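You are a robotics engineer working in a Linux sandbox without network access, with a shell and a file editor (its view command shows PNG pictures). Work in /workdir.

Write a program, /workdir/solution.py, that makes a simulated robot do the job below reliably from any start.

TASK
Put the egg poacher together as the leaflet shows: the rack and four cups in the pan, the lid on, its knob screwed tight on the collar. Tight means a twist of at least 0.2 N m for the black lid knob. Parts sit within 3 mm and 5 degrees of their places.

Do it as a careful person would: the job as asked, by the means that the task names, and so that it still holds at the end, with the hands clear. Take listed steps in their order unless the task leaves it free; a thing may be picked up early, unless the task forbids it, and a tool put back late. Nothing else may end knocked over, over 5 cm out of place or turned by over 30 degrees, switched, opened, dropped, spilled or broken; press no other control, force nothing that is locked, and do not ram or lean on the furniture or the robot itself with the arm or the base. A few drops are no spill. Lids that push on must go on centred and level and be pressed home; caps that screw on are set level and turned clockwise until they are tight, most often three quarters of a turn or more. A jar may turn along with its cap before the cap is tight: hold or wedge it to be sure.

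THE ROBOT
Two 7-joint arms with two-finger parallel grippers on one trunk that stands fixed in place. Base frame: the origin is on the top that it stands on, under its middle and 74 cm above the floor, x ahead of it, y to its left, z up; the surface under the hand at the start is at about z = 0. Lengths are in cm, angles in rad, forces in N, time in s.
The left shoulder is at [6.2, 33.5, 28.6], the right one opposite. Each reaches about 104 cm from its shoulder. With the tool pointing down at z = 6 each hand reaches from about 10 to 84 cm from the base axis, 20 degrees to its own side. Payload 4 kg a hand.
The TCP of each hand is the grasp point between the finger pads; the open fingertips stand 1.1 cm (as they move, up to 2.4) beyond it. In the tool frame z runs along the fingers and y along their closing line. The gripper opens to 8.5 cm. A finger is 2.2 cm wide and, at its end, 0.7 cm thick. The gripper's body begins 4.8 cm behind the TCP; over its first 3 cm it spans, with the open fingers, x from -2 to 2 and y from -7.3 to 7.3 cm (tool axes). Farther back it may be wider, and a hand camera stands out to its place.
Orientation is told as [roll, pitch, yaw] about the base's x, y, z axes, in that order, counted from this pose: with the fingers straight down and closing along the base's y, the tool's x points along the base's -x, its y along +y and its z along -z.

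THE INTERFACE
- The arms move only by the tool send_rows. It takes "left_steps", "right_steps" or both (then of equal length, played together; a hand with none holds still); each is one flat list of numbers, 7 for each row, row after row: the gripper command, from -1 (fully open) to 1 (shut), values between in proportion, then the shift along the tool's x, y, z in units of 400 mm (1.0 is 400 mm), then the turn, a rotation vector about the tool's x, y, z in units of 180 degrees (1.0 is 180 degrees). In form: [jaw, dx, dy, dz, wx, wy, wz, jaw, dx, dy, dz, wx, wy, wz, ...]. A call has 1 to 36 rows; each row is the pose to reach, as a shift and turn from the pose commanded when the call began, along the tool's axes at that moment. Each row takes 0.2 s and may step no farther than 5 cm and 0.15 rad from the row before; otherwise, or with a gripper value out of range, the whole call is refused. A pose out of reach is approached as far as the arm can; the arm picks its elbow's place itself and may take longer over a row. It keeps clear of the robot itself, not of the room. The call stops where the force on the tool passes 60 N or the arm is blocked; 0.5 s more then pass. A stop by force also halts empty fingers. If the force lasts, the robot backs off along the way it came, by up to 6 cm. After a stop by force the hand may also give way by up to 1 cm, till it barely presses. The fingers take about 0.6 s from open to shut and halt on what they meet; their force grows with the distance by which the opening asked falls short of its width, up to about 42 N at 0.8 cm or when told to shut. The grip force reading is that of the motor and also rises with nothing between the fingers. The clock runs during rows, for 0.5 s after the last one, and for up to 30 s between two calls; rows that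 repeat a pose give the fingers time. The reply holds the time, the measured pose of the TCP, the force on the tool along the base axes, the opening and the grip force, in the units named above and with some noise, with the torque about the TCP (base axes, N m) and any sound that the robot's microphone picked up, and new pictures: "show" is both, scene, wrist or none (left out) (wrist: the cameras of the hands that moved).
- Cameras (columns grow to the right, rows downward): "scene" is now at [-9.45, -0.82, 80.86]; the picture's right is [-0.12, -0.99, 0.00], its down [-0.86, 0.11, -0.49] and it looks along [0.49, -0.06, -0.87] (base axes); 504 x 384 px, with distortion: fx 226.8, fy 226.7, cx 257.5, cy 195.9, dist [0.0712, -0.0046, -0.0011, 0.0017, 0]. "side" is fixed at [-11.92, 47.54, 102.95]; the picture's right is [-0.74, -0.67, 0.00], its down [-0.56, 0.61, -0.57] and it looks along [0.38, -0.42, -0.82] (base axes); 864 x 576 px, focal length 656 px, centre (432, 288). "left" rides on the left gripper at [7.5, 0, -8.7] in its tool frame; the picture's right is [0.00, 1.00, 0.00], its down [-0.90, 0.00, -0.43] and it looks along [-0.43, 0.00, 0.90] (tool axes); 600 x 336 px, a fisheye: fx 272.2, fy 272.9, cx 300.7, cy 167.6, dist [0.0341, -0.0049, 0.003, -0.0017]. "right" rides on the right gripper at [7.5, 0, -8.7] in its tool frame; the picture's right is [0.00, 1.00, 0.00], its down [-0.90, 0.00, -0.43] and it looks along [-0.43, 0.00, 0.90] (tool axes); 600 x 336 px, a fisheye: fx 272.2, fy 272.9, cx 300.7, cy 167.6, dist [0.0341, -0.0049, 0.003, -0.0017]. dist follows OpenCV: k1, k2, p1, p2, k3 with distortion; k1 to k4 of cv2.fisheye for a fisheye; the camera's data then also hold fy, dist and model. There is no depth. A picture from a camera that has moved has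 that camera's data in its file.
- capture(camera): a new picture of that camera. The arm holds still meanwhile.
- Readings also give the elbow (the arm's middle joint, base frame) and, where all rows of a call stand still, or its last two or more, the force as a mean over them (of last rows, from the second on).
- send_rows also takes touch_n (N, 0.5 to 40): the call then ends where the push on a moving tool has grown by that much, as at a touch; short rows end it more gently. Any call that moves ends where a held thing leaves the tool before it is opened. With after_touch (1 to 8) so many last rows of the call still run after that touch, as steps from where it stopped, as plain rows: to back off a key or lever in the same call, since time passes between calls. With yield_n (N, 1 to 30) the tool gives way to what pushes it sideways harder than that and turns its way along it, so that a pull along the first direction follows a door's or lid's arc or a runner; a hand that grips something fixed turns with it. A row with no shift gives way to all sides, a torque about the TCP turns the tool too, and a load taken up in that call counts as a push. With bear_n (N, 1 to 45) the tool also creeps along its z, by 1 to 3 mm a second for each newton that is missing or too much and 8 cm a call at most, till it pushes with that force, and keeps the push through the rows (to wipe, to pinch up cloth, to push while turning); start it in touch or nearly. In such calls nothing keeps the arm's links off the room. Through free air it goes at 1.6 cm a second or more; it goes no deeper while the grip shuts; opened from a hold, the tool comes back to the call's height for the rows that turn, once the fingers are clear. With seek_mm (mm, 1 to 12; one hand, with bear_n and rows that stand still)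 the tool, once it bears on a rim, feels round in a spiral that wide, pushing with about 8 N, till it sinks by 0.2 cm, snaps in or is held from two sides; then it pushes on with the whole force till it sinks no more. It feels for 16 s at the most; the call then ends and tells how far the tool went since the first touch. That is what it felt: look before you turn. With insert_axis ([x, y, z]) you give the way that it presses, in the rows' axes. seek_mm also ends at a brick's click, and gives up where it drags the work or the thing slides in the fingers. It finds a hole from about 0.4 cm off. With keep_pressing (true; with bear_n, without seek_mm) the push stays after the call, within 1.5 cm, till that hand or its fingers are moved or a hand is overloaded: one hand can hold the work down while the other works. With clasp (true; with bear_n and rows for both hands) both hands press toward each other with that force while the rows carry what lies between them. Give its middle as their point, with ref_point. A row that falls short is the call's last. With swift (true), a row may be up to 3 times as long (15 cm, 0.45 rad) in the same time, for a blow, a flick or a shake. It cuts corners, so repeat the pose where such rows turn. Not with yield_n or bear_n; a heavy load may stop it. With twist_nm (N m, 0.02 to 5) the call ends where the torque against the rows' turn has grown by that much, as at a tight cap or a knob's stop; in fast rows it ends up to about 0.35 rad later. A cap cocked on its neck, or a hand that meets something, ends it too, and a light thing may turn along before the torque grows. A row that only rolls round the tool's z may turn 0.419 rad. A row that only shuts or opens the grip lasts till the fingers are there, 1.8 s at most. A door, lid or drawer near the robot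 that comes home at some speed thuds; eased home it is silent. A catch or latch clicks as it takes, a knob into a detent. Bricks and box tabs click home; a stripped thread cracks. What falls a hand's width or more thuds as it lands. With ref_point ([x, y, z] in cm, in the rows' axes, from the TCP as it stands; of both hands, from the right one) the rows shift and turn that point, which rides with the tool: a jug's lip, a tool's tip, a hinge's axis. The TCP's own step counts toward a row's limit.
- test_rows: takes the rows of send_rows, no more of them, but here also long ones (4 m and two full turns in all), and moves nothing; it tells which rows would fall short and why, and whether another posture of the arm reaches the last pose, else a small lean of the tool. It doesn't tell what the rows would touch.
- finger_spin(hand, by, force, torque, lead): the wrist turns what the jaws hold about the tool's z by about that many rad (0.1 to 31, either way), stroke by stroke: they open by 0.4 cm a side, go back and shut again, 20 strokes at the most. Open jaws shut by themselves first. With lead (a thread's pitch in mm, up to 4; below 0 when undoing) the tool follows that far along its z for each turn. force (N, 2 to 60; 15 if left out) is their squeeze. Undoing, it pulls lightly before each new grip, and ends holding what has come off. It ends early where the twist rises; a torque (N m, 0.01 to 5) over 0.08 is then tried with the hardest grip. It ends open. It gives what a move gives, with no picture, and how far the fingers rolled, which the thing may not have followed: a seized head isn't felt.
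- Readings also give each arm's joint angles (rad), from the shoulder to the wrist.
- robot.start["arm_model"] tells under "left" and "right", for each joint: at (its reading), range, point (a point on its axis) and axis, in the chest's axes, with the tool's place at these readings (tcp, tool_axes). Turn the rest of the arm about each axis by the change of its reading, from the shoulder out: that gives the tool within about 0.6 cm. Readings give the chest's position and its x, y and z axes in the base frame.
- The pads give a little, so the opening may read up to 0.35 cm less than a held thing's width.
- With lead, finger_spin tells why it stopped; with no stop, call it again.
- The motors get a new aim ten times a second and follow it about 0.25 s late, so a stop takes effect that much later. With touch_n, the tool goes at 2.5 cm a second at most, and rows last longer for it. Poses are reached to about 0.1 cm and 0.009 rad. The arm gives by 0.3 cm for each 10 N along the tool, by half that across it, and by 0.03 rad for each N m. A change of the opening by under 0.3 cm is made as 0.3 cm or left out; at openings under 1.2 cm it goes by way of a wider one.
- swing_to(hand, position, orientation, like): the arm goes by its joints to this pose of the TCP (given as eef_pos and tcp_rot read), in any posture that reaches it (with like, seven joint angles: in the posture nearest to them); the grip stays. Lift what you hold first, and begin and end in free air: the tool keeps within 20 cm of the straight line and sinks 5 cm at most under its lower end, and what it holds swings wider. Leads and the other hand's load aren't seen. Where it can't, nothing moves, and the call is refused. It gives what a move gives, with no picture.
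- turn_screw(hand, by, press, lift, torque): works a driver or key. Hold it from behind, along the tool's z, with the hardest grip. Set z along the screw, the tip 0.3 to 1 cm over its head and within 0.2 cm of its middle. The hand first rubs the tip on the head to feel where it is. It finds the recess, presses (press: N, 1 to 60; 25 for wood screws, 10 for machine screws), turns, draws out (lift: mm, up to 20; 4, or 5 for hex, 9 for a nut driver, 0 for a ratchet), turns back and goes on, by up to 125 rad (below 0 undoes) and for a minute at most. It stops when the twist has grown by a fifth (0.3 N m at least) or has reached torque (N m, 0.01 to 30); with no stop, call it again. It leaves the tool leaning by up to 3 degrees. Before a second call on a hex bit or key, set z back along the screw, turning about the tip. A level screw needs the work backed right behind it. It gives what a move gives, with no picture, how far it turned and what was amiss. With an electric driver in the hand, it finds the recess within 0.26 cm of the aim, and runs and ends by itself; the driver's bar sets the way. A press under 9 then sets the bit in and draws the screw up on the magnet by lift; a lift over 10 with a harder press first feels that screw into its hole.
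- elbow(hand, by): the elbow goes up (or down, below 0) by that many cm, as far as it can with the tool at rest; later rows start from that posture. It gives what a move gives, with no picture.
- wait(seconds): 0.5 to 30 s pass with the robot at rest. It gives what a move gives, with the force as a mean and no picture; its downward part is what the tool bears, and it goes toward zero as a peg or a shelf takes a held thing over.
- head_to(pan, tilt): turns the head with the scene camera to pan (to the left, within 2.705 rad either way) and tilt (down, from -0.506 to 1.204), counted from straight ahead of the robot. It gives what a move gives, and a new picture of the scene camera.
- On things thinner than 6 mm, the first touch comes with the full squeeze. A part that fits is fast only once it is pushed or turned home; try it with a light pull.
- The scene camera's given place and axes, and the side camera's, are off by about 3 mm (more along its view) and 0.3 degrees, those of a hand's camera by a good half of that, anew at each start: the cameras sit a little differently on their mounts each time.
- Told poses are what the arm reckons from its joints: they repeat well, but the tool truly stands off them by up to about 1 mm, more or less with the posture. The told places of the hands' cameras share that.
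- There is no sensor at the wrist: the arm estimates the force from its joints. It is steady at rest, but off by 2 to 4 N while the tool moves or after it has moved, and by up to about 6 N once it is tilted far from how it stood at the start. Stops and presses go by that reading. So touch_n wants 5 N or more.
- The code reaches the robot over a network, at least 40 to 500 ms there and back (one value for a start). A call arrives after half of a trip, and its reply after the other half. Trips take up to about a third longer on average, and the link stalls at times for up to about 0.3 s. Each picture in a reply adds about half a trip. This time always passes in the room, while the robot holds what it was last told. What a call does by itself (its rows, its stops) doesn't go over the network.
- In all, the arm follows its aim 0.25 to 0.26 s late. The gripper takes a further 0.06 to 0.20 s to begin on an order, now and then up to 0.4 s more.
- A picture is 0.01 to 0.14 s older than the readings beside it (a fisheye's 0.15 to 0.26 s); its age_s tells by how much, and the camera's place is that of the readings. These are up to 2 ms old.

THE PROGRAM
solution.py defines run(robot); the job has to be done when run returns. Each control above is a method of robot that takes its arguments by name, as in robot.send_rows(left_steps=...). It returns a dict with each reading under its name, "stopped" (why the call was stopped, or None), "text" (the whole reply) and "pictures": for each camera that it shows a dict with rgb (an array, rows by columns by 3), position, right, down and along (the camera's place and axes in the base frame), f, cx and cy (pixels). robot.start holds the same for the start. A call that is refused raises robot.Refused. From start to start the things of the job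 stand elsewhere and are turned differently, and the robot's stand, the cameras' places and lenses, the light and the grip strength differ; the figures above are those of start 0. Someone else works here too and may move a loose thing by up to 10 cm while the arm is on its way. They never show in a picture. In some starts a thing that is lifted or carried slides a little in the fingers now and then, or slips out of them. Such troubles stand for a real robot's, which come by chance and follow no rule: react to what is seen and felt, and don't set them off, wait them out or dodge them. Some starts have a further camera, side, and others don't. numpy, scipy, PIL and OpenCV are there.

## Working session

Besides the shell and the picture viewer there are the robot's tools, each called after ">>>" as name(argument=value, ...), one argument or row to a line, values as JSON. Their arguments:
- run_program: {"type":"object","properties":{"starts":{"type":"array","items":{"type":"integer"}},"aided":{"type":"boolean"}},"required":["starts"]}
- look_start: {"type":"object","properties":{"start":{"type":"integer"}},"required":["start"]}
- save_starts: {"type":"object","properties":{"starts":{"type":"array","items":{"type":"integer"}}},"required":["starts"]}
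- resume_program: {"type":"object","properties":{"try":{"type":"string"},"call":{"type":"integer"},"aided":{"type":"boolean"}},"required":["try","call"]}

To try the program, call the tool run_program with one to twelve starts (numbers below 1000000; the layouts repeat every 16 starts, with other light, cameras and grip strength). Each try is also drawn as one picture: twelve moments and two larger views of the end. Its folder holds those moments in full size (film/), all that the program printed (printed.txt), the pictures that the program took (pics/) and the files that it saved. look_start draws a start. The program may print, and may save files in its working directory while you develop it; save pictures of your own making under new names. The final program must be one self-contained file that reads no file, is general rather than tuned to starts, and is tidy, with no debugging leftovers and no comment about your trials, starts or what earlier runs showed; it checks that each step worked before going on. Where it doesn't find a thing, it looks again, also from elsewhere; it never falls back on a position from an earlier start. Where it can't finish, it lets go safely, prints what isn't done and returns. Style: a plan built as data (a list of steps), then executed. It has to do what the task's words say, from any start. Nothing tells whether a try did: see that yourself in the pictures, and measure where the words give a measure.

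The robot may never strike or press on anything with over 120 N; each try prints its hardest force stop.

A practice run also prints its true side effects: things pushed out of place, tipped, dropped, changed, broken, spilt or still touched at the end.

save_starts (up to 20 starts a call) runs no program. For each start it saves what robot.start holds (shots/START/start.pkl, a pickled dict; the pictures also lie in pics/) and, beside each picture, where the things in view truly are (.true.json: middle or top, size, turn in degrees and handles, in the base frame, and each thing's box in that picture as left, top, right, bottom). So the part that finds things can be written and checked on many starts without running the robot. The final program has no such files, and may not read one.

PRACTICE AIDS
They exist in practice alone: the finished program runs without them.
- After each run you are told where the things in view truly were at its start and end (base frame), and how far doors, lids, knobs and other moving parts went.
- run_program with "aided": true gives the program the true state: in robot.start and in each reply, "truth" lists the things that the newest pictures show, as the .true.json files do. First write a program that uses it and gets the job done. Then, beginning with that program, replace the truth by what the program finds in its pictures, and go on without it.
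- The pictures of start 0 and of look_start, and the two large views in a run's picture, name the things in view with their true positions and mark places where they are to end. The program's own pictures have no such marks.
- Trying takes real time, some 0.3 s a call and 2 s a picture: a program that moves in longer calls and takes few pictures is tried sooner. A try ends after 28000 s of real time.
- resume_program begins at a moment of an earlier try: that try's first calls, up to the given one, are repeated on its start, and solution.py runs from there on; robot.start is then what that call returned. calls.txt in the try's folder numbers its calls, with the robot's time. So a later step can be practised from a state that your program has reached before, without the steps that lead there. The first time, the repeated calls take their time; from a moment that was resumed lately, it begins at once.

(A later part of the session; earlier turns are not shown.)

```bash
cd /workdir; cat src/d_view.py src/e_parts.py
```

```text
# ---------------------------------------------------------------- pictures

STEEL, DARK, ORANGE, EITHER = range(4)
PALE, BLACK, WARM = range(3)


def blocked(eye, points, balls):
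    """Which points are hidden from the eye behind any of these balls."""
    rays, centres = points - eye, balls[:, :3] - eye
    length = np.linalg.norm(rays, axis=-1, keepdims=True)
    along = rays / length @ centres.T
    return ((along > 0) & (along < length) & (dot(centres, centres) - along ** 2 < balls[:, 3] ** 2)).any(-1)


class View:
    """One picture, told in channels that count from the mat's colour, and what may hide things in it."""

    def __init__(self, picture, balls, mount=None):
        self.camera = picture
        told = Pose(np.array(picture["position"]), np.array([picture[way] for way in ("right", "down", "along")]).T)
        self.eye = told @ mount if mount else told
        self.balls = balls[np.linalg.norm(balls[:, :3] - self.eye.at, axis=1) > balls[:, 3]]
        self.held = None
        rgb = cv2.GaussianBlur(np.asarray(picture["rgb"], np.float32), (0, 0), 0.7)
        red, green, blue = np.moveaxis(rgb / self.mat_colour(rgb), -1, 0)
        self.size = red.shape
        grey, warmth = (red + green + blue) / 3, (red - blue) / (red + blue + 0.1)
        self.channels = np.dstack([4 * (red - blue), -1.5 * grey, red + green - 2 * blue])
        self.shades = np.dstack([warmth, grey])

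    @staticmethod
    def mat_colour(rgb):
        colours = cv2.GaussianBlur(rgb, (0, 0), 2)[::4, ::4].reshape(-1, 3)
        colours = colours[colours[:, 2] > 0.5 * np.median(colours[:, 2]) + 10]
        blueness = colours[:, 2] / (colours[:, 0] + 10)
        return np.median(colours[blueness >= np.percentile(blueness, 92)], axis=0)

    def project(self, points):
        x, y, z = np.moveaxis((points - self.eye.at) @ self.eye.axes, -1, 0)
        camera = self.camera
        if camera.get("model") == "fisheye":
            radius = np.maximum(np.hypot(x, y), 1e-9)
            angle = np.arctan2(radius, z)
            scale = angle * np.polyval([*camera["dist"][::-1], 1], angle ** 2) / radius
            x, y = x * scale, y * scale
        else:
            x, y = x / np.maximum(z, 1e-2), y / np.maximum(z, 1e-2)
            k1, k2, p1, p2, k3 = camera.get("dist", np.zeros(5))
            r2 = np.minimum(x * x + y * y, 4.0)
            scale = 1 + r2 * (k1 + r2 * (k2 + r2 * k3))
            x, y = x * scale + 2 * p1 * x * y + p2 * (r2 + 2 * x * x), y * scale + p1 * (r2 + 2 * y * y) + 2 * p2 * x * y
        return np.stack([camera["f"] * x + camera["cx"], camera.get("fy", camera["f"]) * y + camera["cy"]], -1) - 0.5

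    def shows(self, points, through_load=False):
        """Which points lie in the picture with neither the robot nor its load in front."""
        pixels, rays = self.project(points), points - self.eye.at
        seen = ((pixels > 3) & (pixels < np.array(self.size[::-1]) - 4)).all(-1)
        seen &= unit(rays) @ self.eye.axes[:, 2] > np.cos(1.03)
        seen[seen] = ~blocked(self.eye.at, points[seen], self.balls)
        if self.held and not through_load:
            for height, inner, outer in self.held.kind.looks.screens:
                middle, axis = self.held.pose.place([height * UP])[0], self.held.pose.axes[:, 2]
                share = (middle - self.eye.at) @ axis / np.minimum(rays @ axis, -1e-6)
                off = np.linalg.norm(self.eye.at + share[..., None] * rays - middle, axis=-1)
                seen &= (share > 1) | (off < inner) | (off > outer)
        return seen

    def sample(self, image, pixels):
        return cv2.remap(image, pixels.astype(np.float32), None, cv2.INTER_CUBIC, borderMode=cv2.BORDER_REPLICATE)

    def colours(self, points):
        return self.sample(self.channels, self.project(points))

    def distance_from(self, contours):
        """How many pixels each pixel lies from the nearest of these polygons."""
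        drawn = cv2.polylines(np.ones(self.size, np.uint8), [line for line in contours if line is not None], True, 0)
        return np.minimum(cv2.distanceTransform(drawn, cv2.DIST_L2, 3), 1e3)

    def chart(self, cells):
        """The tones of a level grid of points, each from 0 on the bare mat to 1, and which points are seen."""
        seen = self.shows(cells)
        warmth, grey = np.moveaxis(self.sample(self.shades, self.project(cells)), -1, 0)
        pale = np.clip((warmth - 0.015) / 0.11, 0, 1)
        bare = seen * (1.01 - pale) + 1e-6
        light = ndimage.gaussian_filter(grey * bare, 8) / ndimage.gaussian_filter(bare, 8) + 1e-3
        return np.clip([pale, (0.9 - grey / light) / 0.45, (warmth - 0.22) / 0.25], 0, 1), seen


# ---------------------------------------------------------------- fitting outlines to edges

FAINT = 0.05


@dataclass(frozen=True)
class Rim:
    """The outline of a turned shape, by the (radius, height) of its corners; of a hole, with `way` -1.

    With `face` 1 it shows only from above, with -1 only from below.
    """
    channel: int
    corners: tuple
    count: int
    centre: tuple = (0.0, 0.0, 0.0)
    way: float = 1.0
    face: float = 0.0

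    def edge(self, eye):
        """Points, the ways along the outline and out of the channel's stuff, and which points the eye sees on it."""
        radii, heights = np.repeat(self.corners, self.count, axis=0).T
        radial = np.tile(heading(around(self.count)), (len(self.corners), 1))
        points, along = radii[:, None] * radial + heights[:, None] * UP, np.cross(UP, radial)
        out = unit(np.cross(along, points - (eye - self.centre)[..., None, :]))
        out *= np.sign(dot(out, radial))[..., None]
        extent = np.max([radius * apart(out, [0, 0]) + height * out[..., 2] for radius, height in self.corners], axis=0)
        outmost = (extent < dot(out, points) + 1e-3) & (self.face * eye[..., 2:] >= 0)
        return self.centre + points, along, self.way * out, outmost


@dataclass(frozen=True)
class Bar:
    """One side of a straight bar of this radius; `out` points roughly to that side."""
    channel: int
    ends: tuple
    out: tuple
    radius: float = 0.0
    count: int = 6

    def edge(self, eye):
        start, end = np.array(self.ends)
        points = np.linspace(start, end, self.count)
        along = np.tile(unit(end - start), (self.count, 1))
        out = unit(np.cross(along, points - eye))
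        out *= np.sign(out @ self.out)[:, None]
        return points + self.radius * out, along, out, np.ones(self.count, bool)


def with_either(falls):
    return np.dstack([falls, np.hypot(falls[..., STEEL], falls[..., DARK]) / 1.5])


@dataclass
class Trace:
    """An outline laid over a picture: its visible points, and how steeply each channel falls across it."""
    points: np.ndarray
    across: np.ndarray
    steps: np.ndarray
    fall: np.ndarray
    share: float

    @staticmethod
    def of(view, outline, pose, reach, through_load=False):
        edges = [piece.edge(pose.own(view.eye.at)) for piece in outline]
        points, along, out, outmost = (np.concatenate(part) for part in zip(*edges))
        channels = np.repeat([piece.channel for piece in outline], [len(edge[0]) for edge in edges])
        points = pose.place(points)
        seen = outmost & view.shows(points, through_load)
        if seen.sum() < 8:
            return None
        points, along, out, channels = points[seen], along[seen], out[seen], channels[seen]
        pixels = view.project(points)
        along, out = (view.project(points + 0.02 * way @ pose.axes.T) - pixels for way in (along, out))
        across = unit(along[:, ::-1] * [1, -1])
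        across *= np.where(dot(across, out) < 0, -1, 1)[:, None]
        steps = np.arange(-reach - 2, reach + 2.1, 0.5)
        lines = view.sample(view.channels, pixels[:, None] + steps[:, None] * across[:, None])
        falls = with_either(-2 * ndimage.gaussian_filter1d(lines, 1.4, axis=1, order=1, mode="nearest"))
        return Trace(points, across, steps[3:-3], falls[np.arange(len(points)), 3:-3, channels], seen[outmost].mean())

    def offsets(self, reach):
        """How far out, in pixels, the likeliest edge lies at each point, and whether there is one."""
        before, middle, after = self.fall[:, :-2], self.fall[:, 1:-1], self.fall[:, 2:]
        peaks = (middle > before) & (middle >= after) & (middle > FAINT)
        merit = peaks * np.sqrt(np.clip(middle, 0, 0.5)) * np.exp(-0.5 * (self.steps[1:-1] / reach) ** 2)
        best = np.arange(len(merit)), merit.argmax(1)
        between = (before[best] - after[best]) / np.minimum(before[best] - 2 * middle[best] + after[best], -1e-9)
        return self.steps[1:-1][best[1]] + 0.25 * np.clip(between, -1, 1), peaks[best]


@dataclass
class Fit:
    """A fitted pose, the share of its outline in sight, the share of that on edges, and its level uncertainty."""
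    pose: Pose
    shown: float = 0.0
    support: float = 0.0
    doubt: float = np.inf


def best_of(fits):
    return max(fits, key=lambda found: found.support)


def fit(view, outline, guess, leeway, axes=np.eye(3), reaches=(8, 5, 3, 2, 2), through_load=False):
    """Moves an outline onto the picture's edges. `leeway` tells how far it may shift and turn along `axes`."""
    leeway, change = np.array(leeway, float), np.zeros(6)

    def posed(change):
        return Pose(guess.at + axes @ (leeway * change)[:3], turn(axes @ (leeway * change)[3:]) @ guess.axes)

    for reach in reaches:
        pose = posed(change)
        trace = Trace.of(view, outline, pose, reach, through_load)
        if trace is None:
            return Fit(guess)
        offsets, found = trace.offsets(reach)
        own, pixels = pose.inverse().place(trace.points), view.project(trace.points)
        rates = np.stack([dot(view.project(posed(change + 0.01 * way).place(own)) - pixels, trace.across) / 0.01
                          for way in np.eye(6)], 1)
        step = np.zeros(6)
        for scale in (reach, reach / 2, reach / 3, reach / 4):
            weights = found / (1 + ((offsets - rates @ step) / scale) ** 2) ** 2
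            normal = rates.T * weights @ rates + np.eye(6)
            step = np.linalg.solve(normal, rates.T @ (weights * offsets) - change)
        change = change + step
    spread = axes @ (np.linalg.inv(normal) * np.outer(leeway, leeway))[:3, :3] @ axes.T
    support = np.mean(found & (np.abs(offsets - rates @ step) < 1.5))
    return Fit(posed(change), trace.share, support, np.sqrt(np.linalg.eigvalsh(spread[:2, :2])[-1]))


def camera_mount(view, opening):
    """How a hand's camera truly sits on its mount, judged by where it sees the open finger pads."""
    tip, half, pads = tip_reach(opening) - 0.02, 1.035, []
    for side in (-1, 1):
        inner, outer = side * (opening / 2 - 0.01), side * (opening / 2 + 0.71)
        pads += [Bar(DARK, ((-half, inner, tip - 0.5), (-half, inner, tip - 3.0)), (-1, -side, 0), count=12),
                 Bar(DARK, ((-0.7, inner, tip), (0.7, inner, tip)), (0, -side, 1), count=12),
                 Bar(DARK, ((1.1, inner + side * 0.15, tip - 0.28), (1.1, outer - side * 0.15, tip - 0.28)), UP),
                 Bar(DARK, ((half, outer, tip - 0.4), (half, outer, tip - 0.9)), (0, side, 0))]
    tool = view.eye @ CAMERA.inverse()
    guesses = tool.place(0.2 * np.vstack([np.zeros(3), np.eye(3), -np.eye(3)]))
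    found = best_of(fit(view, pads, Pose(at, tool.axes), [0.2, 0.2, 0.2, 0, 0, 0], reaches=(6, 4, 2, 2))
                    for at in guesses)
    return replace(found, pose=Pose((tool.at - found.pose.at) @ view.eye.axes))


# ---------------------------------------------------------------- the parts

@dataclass(frozen=True)
class Grip:
    """A way to pinch a part at `contact` above its foot, with the fingertips `depth` below that.

    It goes across the part's middle, or with an `offset` round a wall that stands on these `sides` of it.
    """
    width: float
    opening: float
    release: float
    contact: float
    depth: float
    leans: tuple
    offset: float = 0.0
    sides: tuple = tuple(around(24)[:12])
    slant: float = 0.0
    squeeze: float = 0.0

    def frames(self):
        """The places of contact in the part's frame, each with its y axis along the closing line."""
        side, flip = np.array(list(product(self.sides, (np.pi / 2, -np.pi / 2)))).T
        axes = spin(side) @ turn([0.0, self.slant, 0.0]) @ spin(flip)
        return Pose(self.offset * heading(side) + self.contact * UP, axes)

    def tools(self, depth):
        """The tool's pose in such a frame for each lean, with the contact in the middle of the pads."""
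        lean = np.array(self.leans)
        axes, slope = tool_axes(0 * lean, lean), np.maximum(np.abs(lean), 1e-3)
        side_edge = depth * np.tan(slope)
        end_edge = np.minimum(depth / np.tan(slope), 2 * PAD_HALF / np.cos(slope) - side_edge)
        way = np.where(lean < 0, 1.0, -1.0)[:, None]
        corner = -depth * UP - way * np.outer((end_edge - side_edge) / 2, [1, 0, 0])
        return Pose(corner - way * PAD_HALF * axes[..., 0] - tip_reach(self.width) * axes[..., 2], axes)


@dataclass(frozen=True)
class Looks:
    """How a part shows in pictures, told in its own frame.

    `bands` are rings at `height`: (inner radius, outer radius, tone, how much of that tone they hold).
    `marks` are where the picture changes on the way round; they tell its yaw, which repeats every `period`.
    `screens` are the flat rings by which it hides other things: (height, inner radius, outer radius).
    """
    outline: tuple
    height: float
    bands: tuple
    screens: tuple = ()
    marks: tuple = ()
    period: float = 0.0

    @property
    def turns(self):
        """Whether the outline itself shows the yaw."""
        return 0 < self.period < 2 * np.pi


@dataclass(frozen=True)
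class Kind:
    """A kind of part. Its bulk is told as upright cylinders: (x, top, radius), in its own frame.

    It is seated with `grip`. The `rough_grips` only serve to set it down where and how that grip can take it.
    """
    name: str
    count: int
    looks: Looks
    bulk: tuple
    grip: Grip = None
    rough_grips: tuple = ()
    onto: str = None
    seats: tuple = ()
    topples: bool = False

    @property
    def radius(self):
        return self.bulk[0][2]

    @property
    def top(self):
        return max(top for _, top, _ in self.bulk)

    def balls(self):
        size = min(self.radius / 2, 1.4)
        ring = (self.radius - size + 0.2) * heading(around(int(2 + 2.2 * self.radius))) + size * UP
        return np.c_[ring, np.full(len(ring), size)]

    def dip(self, tilt):
        """How far it reaches below the middle of its foot when it is tilted so."""
        corners = [(0, 0), *(corner for rim in self.looks.outline for corner in rim.corners)]
        return np.max([radius * np.sin(tilt) - height * np.cos(tilt) for radius, height in corners], axis=0)


def turned_seats(height, count):
    return tuple(Pose(height * UP, spin(yaw)) for yaw in around(count))


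SLIGHT = (0.0, -0.15, 0.15, -0.3, 0.3)
STEEP = (*SLIGHT, -0.45, 0.45, -0.6, 0.6, -0.75, 0.75, -0.87, 0.9, 1.02)
HOLES = np.pi / 4 + around(4)
HOLE_CIRCLE = 5.3
TAB_CIRCLE = 3.15

RACK_GRIP = Grip(width=1.6, opening=3.8, release=3.0, contact=2.0, depth=1.0, leans=SLIGHT)
LID_GRIP = Grip(width=0.55, opening=2.8, release=2.2, contact=5.6, depth=0.9, leans=SLIGHT)
COLLAR_GRIP = Grip(width=4.0, opening=5.6, release=5.2, contact=0.4, depth=0.32, leans=SLIGHT)
KNOB_GRIP = Grip(width=3.55, opening=5.2, release=4.8, contact=2.05, depth=1.45, leans=SLIGHT)
LENGTH_GRIP = Grip(width=2.8, opening=4.4, release=4.0, contact=1.4, depth=1.1, leans=STEEP[:9],
                   sides=(0.0,), slant=np.pi / 2)
TAB_GRIP = Grip(width=0.45, opening=2.2, release=1.3, contact=3.9, depth=0.75, leans=SLIGHT[:3],
                offset=TAB_CIRCLE, sides=(0.0,))
WALL_GRIP = Grip(width=0.75, opening=2.4, release=2.0, contact=2.75, depth=0.9, leans=SLIGHT,
                 offset=3.05, sides=tuple(around(8)[1:]), slant=0.5)
FLANGE_GRIP = Grip(width=6.65, opening=WIDEST, release=WIDEST, contact=2.75, depth=1.3, leans=STEEP, squeeze=6.0)
CUP_GRIPS = (FLANGE_GRIP, WALL_GRIP, replace(TAB_GRIP, contact=4.2, depth=0.5, leans=SLIGHT))

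HANDLES = (*(Bar(DARK, ((end * 13.1, -1.5, 4.1), (end * 13.1, 1.5, 4.1)), (side, 0, 0), 0.43, 8)
             for end, side in product((-1, 1), repeat=2)),
           *(Bar(DARK, ((end * 11.2, leg * 2.78, 3.7), (end * 12.2, leg * 2.78, 3.7)), (0, side, 0), 0.43, 4)
             for end, leg, side in product((-1, 1), repeat=3)))
PAN = Looks((Rim(STEEL, ((10.26, 5.56),), 90), *HANDLES),
            5.5, ((0, 3.5, PALE, 1), (3.5, 7, PALE, 1), (8, 9.8, PALE, 1), (11, 12.5, PALE, 0.05)),
            marks=tuple(product((-12.4, -11.9, -11.4, 11.4, 11.9, 12.4), (-3.2, -2.35, 2.35, 3.2), (3.7,))), period=np.pi)
RACK = Looks((Rim(STEEL, ((9.9, 0.2),), 90),
              *(Rim(EITHER, ((3.18, 0.2),), 24, HOLE_CIRCLE * heading(yaw)) for yaw in HOLES)),
             0.2, ((0, 2, PALE, 0.95), (3.5, 7, PALE, 0.3), (8.6, 9.6, PALE, 0.95), (10.5, 11.5, PALE, 0.05)),
             screens=((0.1, 0, 10.1),),
             marks=tuple(HOLE_CIRCLE * heading(yaw) + 3.18 * heading(yaw + side * angle) + 0.2 * UP
                         for yaw, side, angle in product(HOLES, (-1, 1), (1.2, 1.6, 2.0, 2.4))), period=np.pi / 2)
LID = Looks((Rim(STEEL, ((10.45, 0.78),), 120), Rim(STEEL, ((9.56, 0.93),), 30, way=-1)),
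            0.9, ((3, 8.5, PALE, 0.2), (9.5, 10.4, PALE, 0.8), (11.2, 12.2, PALE, 0)),
            screens=((0.6, 9.0, 10.8),))
CUP = Looks((Rim(ORANGE, ((3.48, 2.88), (3.48, 2.68), (2.14, 0)), 60),),
            2.8, ((0, 2, WARM, 1), (2, 3.3, WARM, 1), (4.5, 5.5, WARM, 0.05)),
            screens=((2.8, 0, 3.7), (1.2, 0, 2.9), (0, 0, 2.4)),
            marks=tuple(product((2.95, 3.15, 3.35), (-0.88, 0.88), np.linspace(2.88, 4.6, 4))), period=2 * np.pi)
COLLAR = Looks((Rim(EITHER, ((2.07, 0.58),), 48, face=1), Rim(DARK, ((0.29, 0.9),), 24, face=1),
                Rim(EITHER, ((2.07, 0),), 48, face=-1), Rim(DARK, ((0.29, 0),), 24, face=-1)),
               0.6, ((0.5, 1.7, PALE, 0.95), (0.5, 1.7, BLACK, 0), (2.7, 3.7, PALE, 0.05)),
               screens=((0.3, 0, 2.3),))
KNOB = Looks((Rim(DARK, ((1.68, 2.7), (1.7, 1.52), (1.12, 0)), 48),),
             2.3, ((0, 1.4, BLACK, 0.95), (2.8, 3.8, BLACK, 0.05), (2.8, 3.8, PALE, 0)),
             screens=((2.6, 0, 2.0), (1.3, 0, 2.0), (0, 0, 1.4)))

KINDS = {kind.name: kind for kind in (
    Kind("pan", 1, PAN, ((0, 5.6, 10.4), (-10.8, 5.4, 3.9), (10.8, 5.4, 3.9))),
    Kind("rack", 1, RACK, ((0, 0.2, 9.9), (0, 2.8, 0.8)), RACK_GRIP, (replace(RACK_GRIP, leans=STEEP[:9]),),
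         "pan", turned_seats(4.4, 4)),
    Kind("lid", 1, LID, ((0, 3.0, 10.4), (0, 4.4, 8.0), (0, 6.5, 0.3)), LID_GRIP, (replace(LID_GRIP, leans=STEEP[:9]),),
         "pan", turned_seats(4.9, 24)),
    Kind("cup", 4, CUP, ((0, 2.9, 3.5), (TAB_CIRCLE, 4.6, 0.9)), TAB_GRIP, CUP_GRIPS,
         "rack", tuple(Pose(HOLE_CIRCLE * heading(yaw) - 2.3 * UP, spin(yaw)) for yaw in HOLES), topples=True),
    Kind("collar", 1, COLLAR, ((0, 0.9, 2.05),), COLLAR_GRIP, (replace(COLLAR_GRIP, leans=STEEP),),
         "lid", turned_seats(4.4, 24), topples=True),
    Kind("knob", 1, KNOB, ((0, 2.8, 1.75),), KNOB_GRIP, (replace(KNOB_GRIP, leans=STEEP), LENGTH_GRIP),
         "lid", turned_seats(5.7, 24), topples=True),
)}

# A loose part stands upright on the mat. Of a stray one it is only known where it was last.
LOOSE, STRAY, HELD, PLACED = "loose", "stray", "held", "placed"


@dataclass(eq=False)
class Part:
    kind: Kind
    pose: Pose
    state: str = LOOSE

    @property
    def middle(self):
        return self.pose.place([self.kind.looks.height * UP])[0]

    def contour(self, view):
        """The polygon that the part fills in a picture, or None if it is out of sight."""
        points = self.pose.place(self.kind.looks.outline[0].edge(self.pose.own(view.eye.at))[0])
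        return cv2.convexHull(view.project(points).round().astype(np.int32)) if view.shows(points).any() else None

    def posts(self):
        tops = self.pose.place([[x, 0, top] for x, top, _ in self.kind.bulk])
        radii = np.array(self.kind.bulk)[:, 2]
        return np.c_[tops[:, :2], np.maximum(tops[:, 2], self.pose.at[2]) + radii * np.sin(self.pose.tilt), radii]

    def grasps(self, grip):
        """A list of the tool's poses in the part's frame. Grips across it come from above, however it lies."""
        frames = grip.frames()
        if grip.offset:
            return [tool for frame in frames for tool in frame @ grip.tools(grip.depth)]
        upward, across = self.pose.axes[2], frames.axes[..., 1]
        ahead = unit(np.cross(across, upward))
        frames = Pose(frames.at, np.stack([ahead, across, np.cross(ahead, across)], -1))
        lower_finger = (grip.opening / 2 + PAD_THICKNESS) * np.abs(across @ upward)
        depths = np.minimum(grip.contact * upward[2] + self.kind.dip(self.pose.tilt) - lower_finger - 0.08, grip.depth)
        return [tool for frame, depth in zip(frames, depths) if depth > max(0.7 * depths.max(), 0.15)
                for tool in frame @ grip.tools(depth)]
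```

```bash
cd /workdir; cat src/f_find.py src/g_hand.py
```

```text
# ---------------------------------------------------------------- searching the mat

CELL = 0.5
HEADROOM = 4.0
LIKE = 0.3
HUNT = 10.0


def grid(low, high):
    x, y = np.meshgrid(np.arange(low[0], high[0], CELL), np.arange(low[1], high[1], CELL), indexing="ij")
    return np.dstack([x, y, 0 * x])


def best_stretch(merits, places):
    """The ends of the stretch over which the merits add up to the most."""
    total = np.cumsum(merits)
    end = (total - np.minimum.accumulate(total)).argmax()
    return places[total[:end + 1].argmin()], places[end]


def find_room(views):
    """Finds the edges of the blue mat, and the foot of the leaflet that hides its far middle."""
    cells = grid((-20, -100), (100, 100))
    charts = [view.chart(cells) for view in views]
    seen = np.any([seen for _, seen in charts], axis=0)
    blue = seen * (1 - 2 * np.min([np.where(seen, tones[PALE], 1) for tones, seen in charts], axis=0))
    right, left = best_stretch((blue + 0.4 * seen)[40:180].sum(0), cells[0, :, 1])
    inside = (cells[0, :, 1] > right) & (cells[0, :, 1] < left)
    near, far = best_stretch((blue + 0.6 * seen)[:, inside].sum(1), cells[:, 0, 0])
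    foot = np.zeros((12, int(LEAFLET_WIDTH / CELL) + 12))
    foot[:6, 6:-6], foot[6:, 6:-6], foot[6:, :6], foot[6:, -6:] = 1, -1, 1, 1
    room = Room(right, left, near, far, None)
    merit = cv2.filter2D(blue, -1, foot) * room.on_mat(cells, 12)
    room.leaflet = cells.reshape(-1, 3)[merit.argmax()]
    if min(left - right, far - near) < 60 or merit.max() < 0.25 * np.abs(foot).sum():
        raise Setback("the mat and its leaflet are not in sight")
    return room


def spot(views, kind, cells, room):
    """The places where the views look like such a part standing on these cells, the likest first."""
    looks = kind.looks
    points = cells + looks.height * UP
    tones, weight = 0, 0
    for view in views:
        chart, seen = view.chart(points)
        seen = seen & room.on_mat(cast(view.eye.at, points, 0.0), 1.0)
        tones, weight = tones + chart * seen, weight + 1.0 * seen
    misfit = 0
    for inner, outer, tone, share in looks.bands:
        span = np.arange(-round(outer / CELL), round(outer / CELL) + 1) * CELL
        radius = np.hypot(span[:, None], span)
        ring = 1.0 * ((radius >= inner) & (radius <= outer))
        held, total, shown = (cv2.filter2D(chart, -1, ring / ring.sum(), borderType=cv2.BORDER_CONSTANT)
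                              for chart in (tones[tone], weight, np.minimum(weight, 1)))
        misfit = misfit + (held / np.maximum(total, 1e-3) - share) ** 2 + 0.2 * (1 - shown) ** 2 + (shown < 0.2)
    misfit = np.sqrt(misfit / len(looks.bands))
    best = (misfit < LIKE) & (misfit == ndimage.minimum_filter(misfit, int(2 * kind.radius / CELL)))
    best &= room.on_mat(cells, kind.radius - 2) & (room.from_leaflet(cells) > kind.radius - 2)
    order = np.argsort(misfit[best])
    return cells[best][order], misfit[best][order]


def facing(views, looks, pose):
    """The pose, turned about its own axis so that the part's marks fall where the pictures show them."""
    if not looks.marks:
        return pose
    turns = spin(np.arange(-looks.period / 2, looks.period / 2, 0.04))
    marks, merit = np.array(looks.marks) @ turns.swapaxes(1, 2), 0
    for view in views:
        flat = cast(pose.own(view.eye.at), marks, marks[..., 2].min())
        before, after = (pose.place(flat + way * unit(np.cross(UP, flat))) for way in (-0.14, 0.14))
        seen = view.shows(before) & view.shows(after)
        change = np.minimum(np.linalg.norm(view.colours(after) - view.colours(before), axis=-1), 0.3) * seen
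        merit = merit + change.sum(1) / (seen.sum(1) + 0.3 * seen.shape[1])
    return Pose(pose.at, pose.axes @ turns[merit.argmax()])


def fit_standing(view, looks, guess):
    """Fits a part that can only have slid and turned on what it stands on."""
    reach = np.clip(0.6 * view.camera["f"] / np.linalg.norm(guess.at - view.eye.at), 4, 10)
    return fit(view, looks.outline, guess, [0.4, 0.4, 0, 0, 0, 0.04 * looks.turns], reaches=(round(reach), 4, 3, 2, 2))


def fit_free(view, looks, guess, axes=np.eye(3), through_load=False):
    """Fits a part that may also have sunk or tilted, and believes that only where the picture clearly shows it."""
    yaw = 0.04 * looks.turns
    level, free = (fit(view, looks.outline, guess, leeway, axes, (14, 8, 4, 2, 2), through_load)
                   for leeway in ([0.3, 0.3, 0, 0, 0, yaw], [0.3, 0.3, 0.5, 0.03, 0.1, yaw]))
    return free if free.support > max(level.support + 0.1, 0.68) else level


class Layout:
    """What is known of the room and of the parts in it."""

    def __init__(self, room):
        self.room = room
        self.parts = []

    def known(self, kind, *states):
        return [part for part in self.parts if part.kind is kind and (part.state in states or not states)]

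    def lacking(self):
        return [kind for kind in KINDS.values() if len(self.known(kind)) < kind.count]

    def assembled(self):
        return [part for part in self.parts if part.state == PLACED]

    def base_for(self, kind):
        return self.known(KINDS[kind.onto], PLACED)[0]

    def landmark(self):
        """The part whose outline tells where the poacher stands."""
        return (self.known(KINDS["lid"], PLACED) or self.known(KINDS["pan"]))[0]

    def free_seats(self, kind):
        base, taken = self.base_for(kind), self.known(kind, PLACED)
        return Pose.stack([seat for seat in kind.seats
                           if all(apart((base.pose @ seat).at, part.pose.at) > 2 for part in taken)])

    def posts(self, without=()):
        return np.vstack([NOTHING, *(part.posts() for part in self.parts if part.state != HELD and part not in without)])

    def gap(self, places, without=()):
        """How far these places are from the nearest part."""
        posts = self.posts(without)
        return (apart(places[..., None, :], posts) - posts[:, 3]).min(-1, initial=np.inf)

    def clear_height(self, at):
        """The height at which a hand and its load may pass over this place."""
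        posts = self.posts()
        return max([KINDS["lid"].top, *posts[apart(posts, at) < 20, 2]]) + HEADROOM

    def free_spots(self, part, shoulders):
        """Bare places on the mat where a part can be set down, those handy for both arms first."""
        spots = np.array([[x, y, 0.0] for x in range(18, 52, 3) for y in range(-60, 61, 3)])
        gap = np.minimum(self.gap(spots, [part]), self.room.from_furniture(spots) - 6)
        reach = np.array([apart(spots, shoulder) for shoulder in shoulders])
        cost = 0.1 * np.maximum(reach.max(0) - 58, 0) + 0.4 * np.maximum(33 - reach.min(0), 0)
        cost += 0.5 * np.maximum(part.kind.radius + 8 - gap, 0) + 0.3 * np.maximum(24 - apart(spots, [0, 0]), 0)
        good = (gap > part.kind.radius + 3) & self.room.on_mat(spots, part.kind.radius + 4)
        return spots[good][np.argsort(cost[good])]

    def cells(self):
        return grid((self.room.near, self.room.right), (self.room.far, self.room.left))

    def discover(self, views):
        """Adds the parts that are lacking, as far as the views show them on the mat."""
        for kind in self.lacking():
            for at, misfit in zip(*spot(views, kind, self.cells(), self.room)):
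                if kind in self.lacking() and self.gap(at) > kind.radius - 2:
                    best = max((fit_standing(view, kind.looks, facing([view], kind.looks, Pose(at))) for view in views),
                               key=lambda found: found.shown * found.support)
                    if best.shown * best.support > 0.25 + 2 * misfit:
                        self.parts.append(Part(kind, best.pose, LOOSE if kind.onto else PLACED))

    def blind_spot(self, views, robot, tried):
        """The middle of the largest patch of the mat that none of the views shows well, or None."""
        cells = self.cells()
        seen = np.any([ndimage.minimum_filter(view.shows(cells + UP), 13) for view in views], axis=0)
        taken = np.vstack([robot[robot[:, 2] < 3], *([*at, 5.0] for at in tried)])
        hidden = ~seen & (self.gap(cells) > 2) & (apart(cells[..., None, :], taken) > taken[:, 3] + 1.5).all(-1)
        hidden &= (self.room.from_furniture(cells) > 4) & (cells[..., 0] > 0)
        area = ndimage.gaussian_filter(1.0 * hidden, 8) * hidden
        return cells.reshape(-1, 3)[area.argmax()] if hidden.any() else None

    def moving_with(self, part):
        return self.assembled() if part.state == PLACED else [part]

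    def guesses(self, part, view, afresh):
        if not afresh:
            yield part.pose
        root = self.moving_with(part)[0]
        places = spot([view], root.kind, grid(root.pose.at - 26, root.pose.at + 26), self.room)[0]
        places = places[(apart(places, root.pose.at) < 14) & (self.gap(places, self.moving_with(part)) > 0)]
        for at in [*sorted(places[:4], key=lambda at: apart(at, root.pose.at)), *[root.pose.at] * afresh]:
            yield facing([view], root.kind.looks, Pose(at, root.pose.axes)) @ root.pose.inverse() @ part.pose

    def track(self, part, view, afresh=False):
        """Finds a part again in a close view and tells how far it lay from where it was thought to be."""
        looks = part.kind.looks
        for guess in self.guesses(part, view, afresh):
            found = fit_standing(view, looks, guess)
            if found.support > 0.52 and found.doubt < 0.1:
                pose = facing([view], looks, found.pose) if afresh and not looks.turns else found.pose
                shift, change = apart(pose.at, part.pose.at), pose @ part.pose.inverse()
                for member in self.moving_with(part):
                    member.pose = (change @ member.pose).level(member.pose.at[2])
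                return shift
        if part.state == LOOSE:
            part.state = STRAY
        raise Setback(f"the {part.kind.name} is not where it was")

    def confirm(self, part, target, view):
        """Counts a part as placed if the picture shows it on its seat, else as stray."""
        found = fit_free(view, part.kind.looks, target)
        part.pose, part.state = target, STRAY
        if found.support < 0.5:
            raise Setback(f"the {part.kind.name} is not to be seen on its seat")
        if np.linalg.norm(found.pose.at - target.at) > 0.75 or np.linalg.norm(target.turn_to(found.pose)) > 0.08:
            raise Setback(f"the {part.kind.name} sits askew")
        part.state = PLACED

    def resting(self, part, middles, axes):
        """Poses about these middles, raised out of what lies beneath or let down onto what could hold them up."""
        kind, base = part.kind, self.base_for(part.kind)
        poses = Pose(middles - kind.looks.height * axes[..., 2], axes)
        within = apart(middles, base.pose.at) < base.kind.radius - kind.radius
        floor = within * (base.pose.at[2] + min(kind.seats[0].at[2], base.kind.bulk[0][1]) - 0.5)
        ceiling = np.max([(apart(middles, other.pose.at) < other.kind.radius + 0.5) * other.posts()[:, 2].max()
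                          for other in self.parts if other is not part], axis=0)
        low = poses.at[:, 2] - kind.dip(poses.tilt)
        return poses.shifted(np.outer(np.clip(low, floor, ceiling) - low, UP))


class Quest:
    """The search for a stray part in some close views. Edges that may be those of its look-alikes count for less."""

    def __init__(self, layout, part, views, seed):
        self.layout, self.part, self.kind, self.views = layout, part, part.kind, views
        self.random = np.random.default_rng(seed)
        self.steepest = np.pi if self.kind.topples else 0.7
        alike = [other for other in layout.parts
                 if other.state in (LOOSE, PLACED) and abs(other.kind.radius / self.kind.radius - 1) < 0.1]
        self.distances = [view.distance_from([other.contour(view) for other in alike]) for view in views]

    def contrast(self, poses, blur, discount):
        """For each of many poses, how much of the outline has an edge of the right kind no farther off than `blur`."""
        total = 0
        for view, distance in zip(self.views, self.distances):
            hits, count = 0, 0
            for rim in self.kind.looks.outline:
                points, _, out, outmost = replace(rim, count=round(2.6 * np.sqrt(rim.count))).edge(poses.own(view.eye.at))
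                inside, outside = (view.project(poses.place(points + way * out)) for way in (-min(blur, 0.45), blur))
                fall = with_either(view.sample(view.channels, inside) - view.sample(view.channels, outside))
                merit = np.maximum(fall[..., rim.channel], 0.3 * fall[..., rim.channel])
                merit /= np.abs(fall[..., rim.channel]) + 0.35
                claimed = view.sample(distance, (inside + outside) / 2) < apart(inside, outside) / 2 + 2.5
                hits, count = hits + (outmost * merit * (1 - discount * claimed)).sum(1), count + outmost.sum(1)
            total = total + hits / count
        return total / len(self.views)

    def search(self, centre, span, batches, blurs, discount, usual_tilt=0.0):
        """Tries poses at random about a centre and jostles the best ones ever less. Gives a batch of one."""
        kind, random, count = self.kind, self.random, 4000

        def rated(middles, axes, blur):
            poses = self.layout.resting(self.part, middles, axes)
            middles, possible = poses.at + kind.looks.height * axes[..., 2], poses.tilt <= self.steepest
            for twin in self.layout.known(kind, LOOSE, PLACED):
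                possible &= np.linalg.norm(middles - twin.middle, axis=1) > 0.9
            merit = self.contrast(poses, blur, discount) - 0.03 * np.abs(poses.tilt - usual_tilt)
            return middles, axes, possible * merit

        def scattered():
            tilt = np.arccos(random.uniform(np.cos(self.steepest), 1, count))
            tilt[:count // 4] = usual_tilt
            axes = turn(tilt[:, None] * heading(random.uniform(0, 7, count))) @ spin(random.uniform(0, 7, count))
            return centre + span * random.uniform(-1, 1, (count, 3)), axes

        middles, axes, merit = map(np.concatenate, zip(*(rated(*scattered(), blurs[0]) for _ in range(batches))))
        for blur, kept in zip(np.geomspace(*blurs, 15), np.geomspace(30 * batches, 4, 15).astype(int)):
            keep, brood = np.argsort(-merit)[:kept], max(10, 600 // kept)
            size = np.tile(1.5 * blur * np.linspace(0, 1, brood) ** 1.5, kept)[:, None]
            shift, twist = random.normal(0, size, (2, len(size), 3))
            middles, axes, merit = rated(np.repeat(middles[keep], brood, 0) + shift,
                                         turn(twist / kind.radius) @ np.repeat(axes[keep], brood, 0), blur)
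            best = brood * np.arange(kept) + merit.reshape(kept, brood).argmax(1)
            middles, axes, merit = middles[best], axes[best], merit[best]
        return self.layout.resting(self.part, middles, axes)[[merit.argmax()]]

    def refined(self, rough, usual_tilt=0.0):
        """The best fit close to a rough pose."""
        looks = self.kind.looks
        poses = self.search(rough.place([looks.height * UP])[0], 1.3, 4, (0.3, 0.08), 0.0, usual_tilt)
        own, whole = (self.contrast(poses, 0.15, discount)[0] for discount in (0.75, 0.0))
        pose = facing(self.views, looks, poses[0])
        fits = [fit(view, looks.outline, pose, [0.02, 0.02, 0.02, 0, 0, 0], reaches=(2,)) for view in self.views]
        return Fit(pose, support=np.mean([found.support for found in fits]) * np.clip(own / whole, 0, 1))

    def near(self, place):
        """The best fit round about this place, or on the free seat next to it."""
        rough = self.search(np.array([*place[:2], 6]), np.array([HUNT, HUNT, 6]), 16, (0.7, 0.2), 0.75)[0]
        seats = self.layout.base_for(self.kind).pose @ self.layout.free_seats(self.kind)
        seat = seats[apart(seats.at, place).argmin()]
        fits = [self.refined(rough), self.refined(rough)]
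        if self.kind.topples and self.layout.gap(rough.at, [self.part]) > 0:
            fits.append(self.refined(rough, np.pi))
        if apart(seat.at, place) < HUNT:
            fits.append(self.refined(seat))
        return best_of(fits)
# ---------------------------------------------------------------- driving the hands

class Rig:
    """The robot's controls and its newest readings."""

    def __init__(self, robot):
        self.robot = robot
        self.state = dict(robot.start)
        self.cameras = list(robot.start["pictures"])

    def call(self, control, **arguments):
        try:
            reply = getattr(self.robot, control)(**arguments)
        except self.robot.Refused as refusal:
            raise Refusal(str(refusal)) from refusal
        self.state.update(reply)
        return reply

    def rest(self):
        self.call("wait", seconds=0.5)

    def picture(self, camera):
        return self.call("capture", camera=camera)["pictures"][camera]


@dataclass
class Load:
    """A held part, and the tool's pose in that part's frame."""
    part: Part
    grip: Grip
    grasp: Pose

    def balls(self):
        return np.vstack([hand_balls(self.grip.release), moved(self.part.kind.balls(), self.grasp.inverse())])


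class Hand:
    def __init__(self, rig, side):
        self.rig, self.side = rig, side
        chest = Pose(np.array(rig.state["chest position"]), np.array(rig.state["chest axes"]).T)
        self.arm = Arm(rig.state["arm_model"][side], chest)
        self.asked = self.width
        self.mount = Fit(Pose(np.zeros(3)), support=0.65)
        self.load = None

    def reading(self, name):
        return np.array(self.rig.state[f"{self.side}_{name}"], float)

    @property
    def pose(self):
        return Pose(self.reading("eef_pos"), Rotation.from_euler("xyz", self.reading("tcp_rot")).as_matrix() @ TOOL_DOWN)

    @property
    def posture(self):
        return self.reading("joint angles")

    @property
    def width(self):
        return float(self.reading("gripper_width"))

    def balls(self):
        return self.load.balls() if self.load else hand_balls(self.width)

    def bulk(self, postures=None):
        """The balls of the whole arm, as it stands or in all of these postures."""
        postures = self.posture[None] if postures is None else postures
        limbs = self.arm.balls(postures, hand_balls(self.width))
        return np.vstack([self.arm.base, *(limb.reshape(-1, 4) for limb in limbs)])

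    def holds(self, grip):
        return -0.25 < self.width - grip.width < 0.4

    def move(self, control, **arguments):
        """Makes a move, keeps track of the load and tells why the move was stopped, if it met something."""
        stopped = self.rig.call(control, **arguments)["stopped"] or ""
        if self.load:
            part = self.load.part
            part.pose = self.pose @ self.load.grasp.inverse()
            if not self.holds(self.load.grip):
                self.load, part.pose, part.state = None, part.pose.level(0.0), STRAY
                raise Setback(f"the {part.kind.name} slipped out of the fingers")
        return "" if "left the tool" in stopped else stopped

    def rows(self, count, shift=np.zeros(3), twist=np.zeros(3), **guards):
        """Even rows to a shift and a turn in the tool's own axes."""
        jaw = np.clip(1 - 2 * self.asked / WIDEST, -1, 1)
        steps = [float(value) for k in range(1, count + 1)
                 for value in (jaw, *(shift * k / count / 40), *(twist * k / count / np.pi))]
        return self.move("send_rows", **{f"{self.side}_steps": steps}, **guards)

    def jaws(self, opening):
        self.asked = opening
        self.rows(1)

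    def line(self, goal, stride=3.0, **guards):
        """Goes straight to the goal. With a guard it tells whether something stopped it."""
        for _ in range(3):
            start = self.pose
            shift, twist = start.axes.T @ (goal.at - start.at), start.axes.T @ start.turn_to(goal)
            count = min(int(max(np.linalg.norm(shift) / stride, np.linalg.norm(twist) / 0.1)) + 1, 36)
            stopped = self.rows(count, shift, twist, **guards)
            if stopped and guards:
                return True
            if np.linalg.norm(self.pose.at - goal.at) < 0.6 and np.linalg.norm(self.pose.turn_to(goal)) < 0.05:
                return False
            if stopped:
                break
        raise Setback(f"the {self.side} hand fell short ({stopped or 'out of reach'})")

    def roll(self, angle, stride, **guards):
        """Turns clockwise about the tool's own axis, and tells whether something stopped it."""
        return bool(self.rows(int(abs(angle) / stride) + 1, twist=angle * UP, **guards))

    def swing(self, posture):
        tool = self.arm.forward(posture[None])[0][0]
        angles = Rotation.from_matrix(tool.axes @ TOOL_DOWN).as_euler("xyz")
        for _ in range(2):
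            stopped = self.move("swing_to", hand=self.side, position=tool.at.tolist(), orientation=angles.tolist(),
                                like=posture.tolist())
            if np.linalg.norm(self.pose.at - tool.at) < 1.5 and np.linalg.norm(self.pose.turn_to(tool)) < 0.1:
                return
            if stopped:
                break
        raise Setback(f"the {self.side} arm did not arrive ({stopped or 'out of reach'})")
```

```bash
cd /workdir; cat src/h_crew.py; cat src/z_plan.py
```

```text
# ---------------------------------------------------------------- getting about and looking

CERTAIN, LIKELY, POSSIBLE = 0.8, 0.45, 0.22


@dataclass
class Way:
    """A posture of one arm, straight above the tool's goal of that index."""
    cost: float
    hand: Hand
    index: int
    posture: np.ndarray
    load: Load = None


class Crew:
    """The two arms and their cameras."""

    def __init__(self, robot):
        self.rig = Rig(robot)
        self.hands = [Hand(self.rig, side) for side in SIDES]
        self.layout = None

    def other(self, hand):
        return self.hands[hand is self.hands[0]]

    def space(self, hand, carried, without=(), partner=None):
        """The room for one arm, with the other arm in the postures given, else parked."""
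        robot = self.other(hand).bulk(PARKED[None] if partner is None else partner)
        return Space(hand.arm, carried, self.layout.room, np.vstack([MAST, robot]), self.layout.posts(without))

    def ways(self, hand, space, goals, rise, costs):
        index, postures, cost = space.postures(goals, rise)
        cost += costs[index] + 0.35 * np.abs(postures - hand.posture).max(1)
        return [Way(c, hand, i, q) for c, i, q in sorted(zip(cost, index, postures), key=lambda way: way[0])]

    def switch_cost(self, hand):
        return 0.3 * np.abs(self.other(hand).posture - PARKED).max()

    def reach(self, hand, posture):
        """Swings an arm to a posture round whatever is in the way; False if no route is found."""
        space = self.space(hand, hand.balls(), partner=self.other(hand).posture[None])
        space.floor, space.posts = KINDS["lid"].top + 1.5, space.posts + [0, 0, 1.2, 0.5]
        upward = hand.arm.forward(np.array([hand.posture, posture]))[0].axes[:, 2]
        sway = 0.3 + 2 * np.arccos(min(dot(*upward), 1.0)) if hand.load else np.pi
        route = Router(space, hand.posture, posture, sway).route()
        for pieces in (1, 3) if route else ():
            with suppress(Refusal):
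                while route:
                    for stop in np.linspace(hand.posture, route[0], pieces + 1)[1:]:
                        if np.abs(stop - hand.posture).max() > 0.06:
                            hand.swing(stop)
                    route.pop(0)
                return True
        return False

    def rise(self, hand):
        """Lifts a hand straight up till it and its load are above everything on the mat."""
        short = self.layout.clear_height(hand.pose.at) - bottom(moved(hand.balls(), hand.pose))
        if short > 0.5:
            hand.line(hand.pose.shifted(short * UP))

    def park(self, hand):
        """Brings an arm to its rest, after the other one if that is in its way."""
        self.rise(hand)
        if not self.reach(hand, PARKED):
            self.rise(self.other(hand))
            if not (self.reach(self.other(hand), PARKED) and self.reach(hand, PARKED)):
                raise Setback(f"the {hand.side} arm has no way to its rest")

    def park_both(self):
        for hand in sorted(self.hands, key=lambda hand: -abs(hand.pose.at[1])):
            self.park(hand)

    def go(self, ways, alone=True):
        """Takes the cheapest of these ways that an arm can get to."""
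        for way in sorted(ways, key=lambda way: way.cost)[:8]:
            if alone:
                self.park(self.other(way.hand))
            self.rise(way.hand)
            if self.reach(way.hand, way.posture):
                return way
        raise Setback("no arm can get there")

    def robot_balls(self):
        return np.vstack([MAST, *(hand.bulk() for hand in self.hands)])

    def view(self, camera):
        """A picture taken at rest."""
        self.rig.rest()
        picture, hand = self.rig.picture(camera), dict(zip(SIDES, self.hands)).get(camera)
        if hand and hand.mount.support < 0.97 and hand.width > WIDEST - 0.2:
            hand.mount = best_of([hand.mount, camera_mount(View(picture, NOTHING), hand.width)])
        leaflet = self.layout.room.leaflet_balls() if self.layout else NOTHING
        view = View(picture, np.vstack([self.robot_balls(), leaflet]), hand and hand.mount.pose)
        view.held = hand and hand.load and hand.load.part
        return view

    def look_at(self, middle, radius, side=None):
        """Brings a hand's camera near a place: steeply above it, or slanting from the side given."""
        yaw, lean = np.array(list(product(around(12), (0.0, -0.3, -0.6, 0.3)))).T
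        axes = tool_axes(yaw, lean)
        eyes = middle - (19 + 1.3 * radius) * axes @ CAMERA.axes @ unit(np.array([0.0, -0.12, 1.0]))
        goals = Pose(eyes - axes @ CAMERA.at, axes)
        costs = 1.5 * np.abs(lean) if side is None else 2.5 * np.abs(lean + 0.3) + 2.5 * np.abs(wrap(yaw - side))
        costs += 0.5 * np.maximum(-goals.at[:, 0], 0)
        rim, ways = middle + min(radius, 4) * heading(around(8)), []
        for hand in self.hands:
            space = self.space(hand, hand_balls(WIDEST))
            space.floor = KINDS["lid"].top + 2.5
            hidden = [blocked(eye, rim, np.vstack([space.robot, hand.arm.base])).mean() for eye in eyes]
            ways += self.ways(hand, space, goals, 0.0, costs + 8 * np.array(hidden) + self.switch_cost(hand))
        hand = self.go(ways).hand
        if hand.width < WIDEST - 0.2 and not hand.load:
            hand.jaws(WIDEST)
        return self.view(hand.side)

    def inspect(self, part, attempt):
        """Takes a close look at a part to learn just where it lies; each attempt looks from another side."""
        view = self.look_at(part.middle, part.kind.radius, 2.4 * attempt if attempt else None)
        self.layout.track(part, view, afresh=True)
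        return view

    def overviews(self):
        """Views of the whole mat, and then ever more of them: one for each place that was hidden."""
        self.park_both()
        views, tried = [self.view(camera) for camera in self.rig.cameras], []
        while len(tried) < 7:
            yield views
            tried.append(self.layout.blind_spot(views, self.robot_balls(), tried))
            if tried[-1] is None:
                return
            with suppress(Setback):
                views.append(self.look_at(tried[-1], 7.0))

    def search(self):
        """Looks for the parts that are lacking."""
        for views in self.overviews():
            self.layout.discover(views)
            if not self.layout.lacking():
                return

    def haunts(self, part):
        """Where a stray part may lie: where it was last, wherever the mat looks like it, and on the poacher."""
        yield part.pose.at
        for views in self.overviews():
            places = spot(views, part.kind, self.layout.cells(), self.layout.room)[0]
            yield from places[self.layout.gap(places, [part]) > -1][:2]
            yield self.layout.landmark().pose.at

    def hunt(self, part, attempt):
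        """Finds a stray part, however it lies, by looking at one likely place after another from three sides."""
        best, tried, landmark = Fit(part.pose), [], self.layout.landmark()
        for count, place in enumerate(self.haunts(part)):
            if all(apart(place, other) > HUNT / 2 for other in tried):
                tried.append(place)
                views = [self.look_at(place * [1, 1, 0] + 4 * UP, 7.0, side) for side in around(3) + attempt]
                if apart(place, landmark.pose.at) < 2 * HUNT:
                    with suppress(Setback):
                        self.layout.track(landmark, views[0])
                best = best_of([best, Quest(self.layout, part, views, attempt).near(place)])
            if best.support > (max(CERTAIN - 0.12 * count, LIKELY) if attempt % 4 else CERTAIN):
                break
        if best.support < POSSIBLE:
            raise Setback(f"the {part.kind.name} is nowhere to be seen")
        part.pose = best.pose
        if part.pose.tilt < 0.1 and part.pose.at[2] < 0.4:
            part.pose, part.state = part.pose.level(0.0), LOOSE
# ---------------------------------------------------------------- the plan

@dataclass(frozen=True)
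class Step:
    what: str
    action: object
    arguments: tuple = ()
    attempts: int = 12


PLAN = [
    Step("find the pan and the parts", Job.survey),
    Step("set the rack into the pan", Job.add, ("rack",)),
    *(Step(f"set cup {number} into the rack", Job.add, ("cup", number)) for number in (1, 2, 3, 4)),
    Step("see that all four cups sit in the rack", Job.check, ("cup",)),
    Step("put the lid on", Job.add, ("lid",)),
    Step("put the collar on the lid's stud", Job.add, ("collar",)),
    Step("put the knob on the stud", Job.add, ("knob",)),
    Step("screw the knob tight", Job.tighten, attempts=3),
]
FINISH = Step("let go and take the hands away", Job.withdraw, attempts=3)


def carry_out(job, step):
    for attempt in range(step.attempts):
        try:
            if attempt:
                job.recover()
            step.action(job, attempt, *step.arguments)
            return True
        except Setback as setback:
            print(f"{step.what}: {setback}")
    return False


def run(robot):
    job, to_do = Job(robot), list(PLAN)
    while to_do and carry_out(job, to_do[0]):
        to_do.pop(0)
    if not carry_out(job, FINISH):
        to_do.append(FINISH)
    print("Not done: " + "; ".join(step.what for step in to_do) if to_do else "The egg poacher is put together.")
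```

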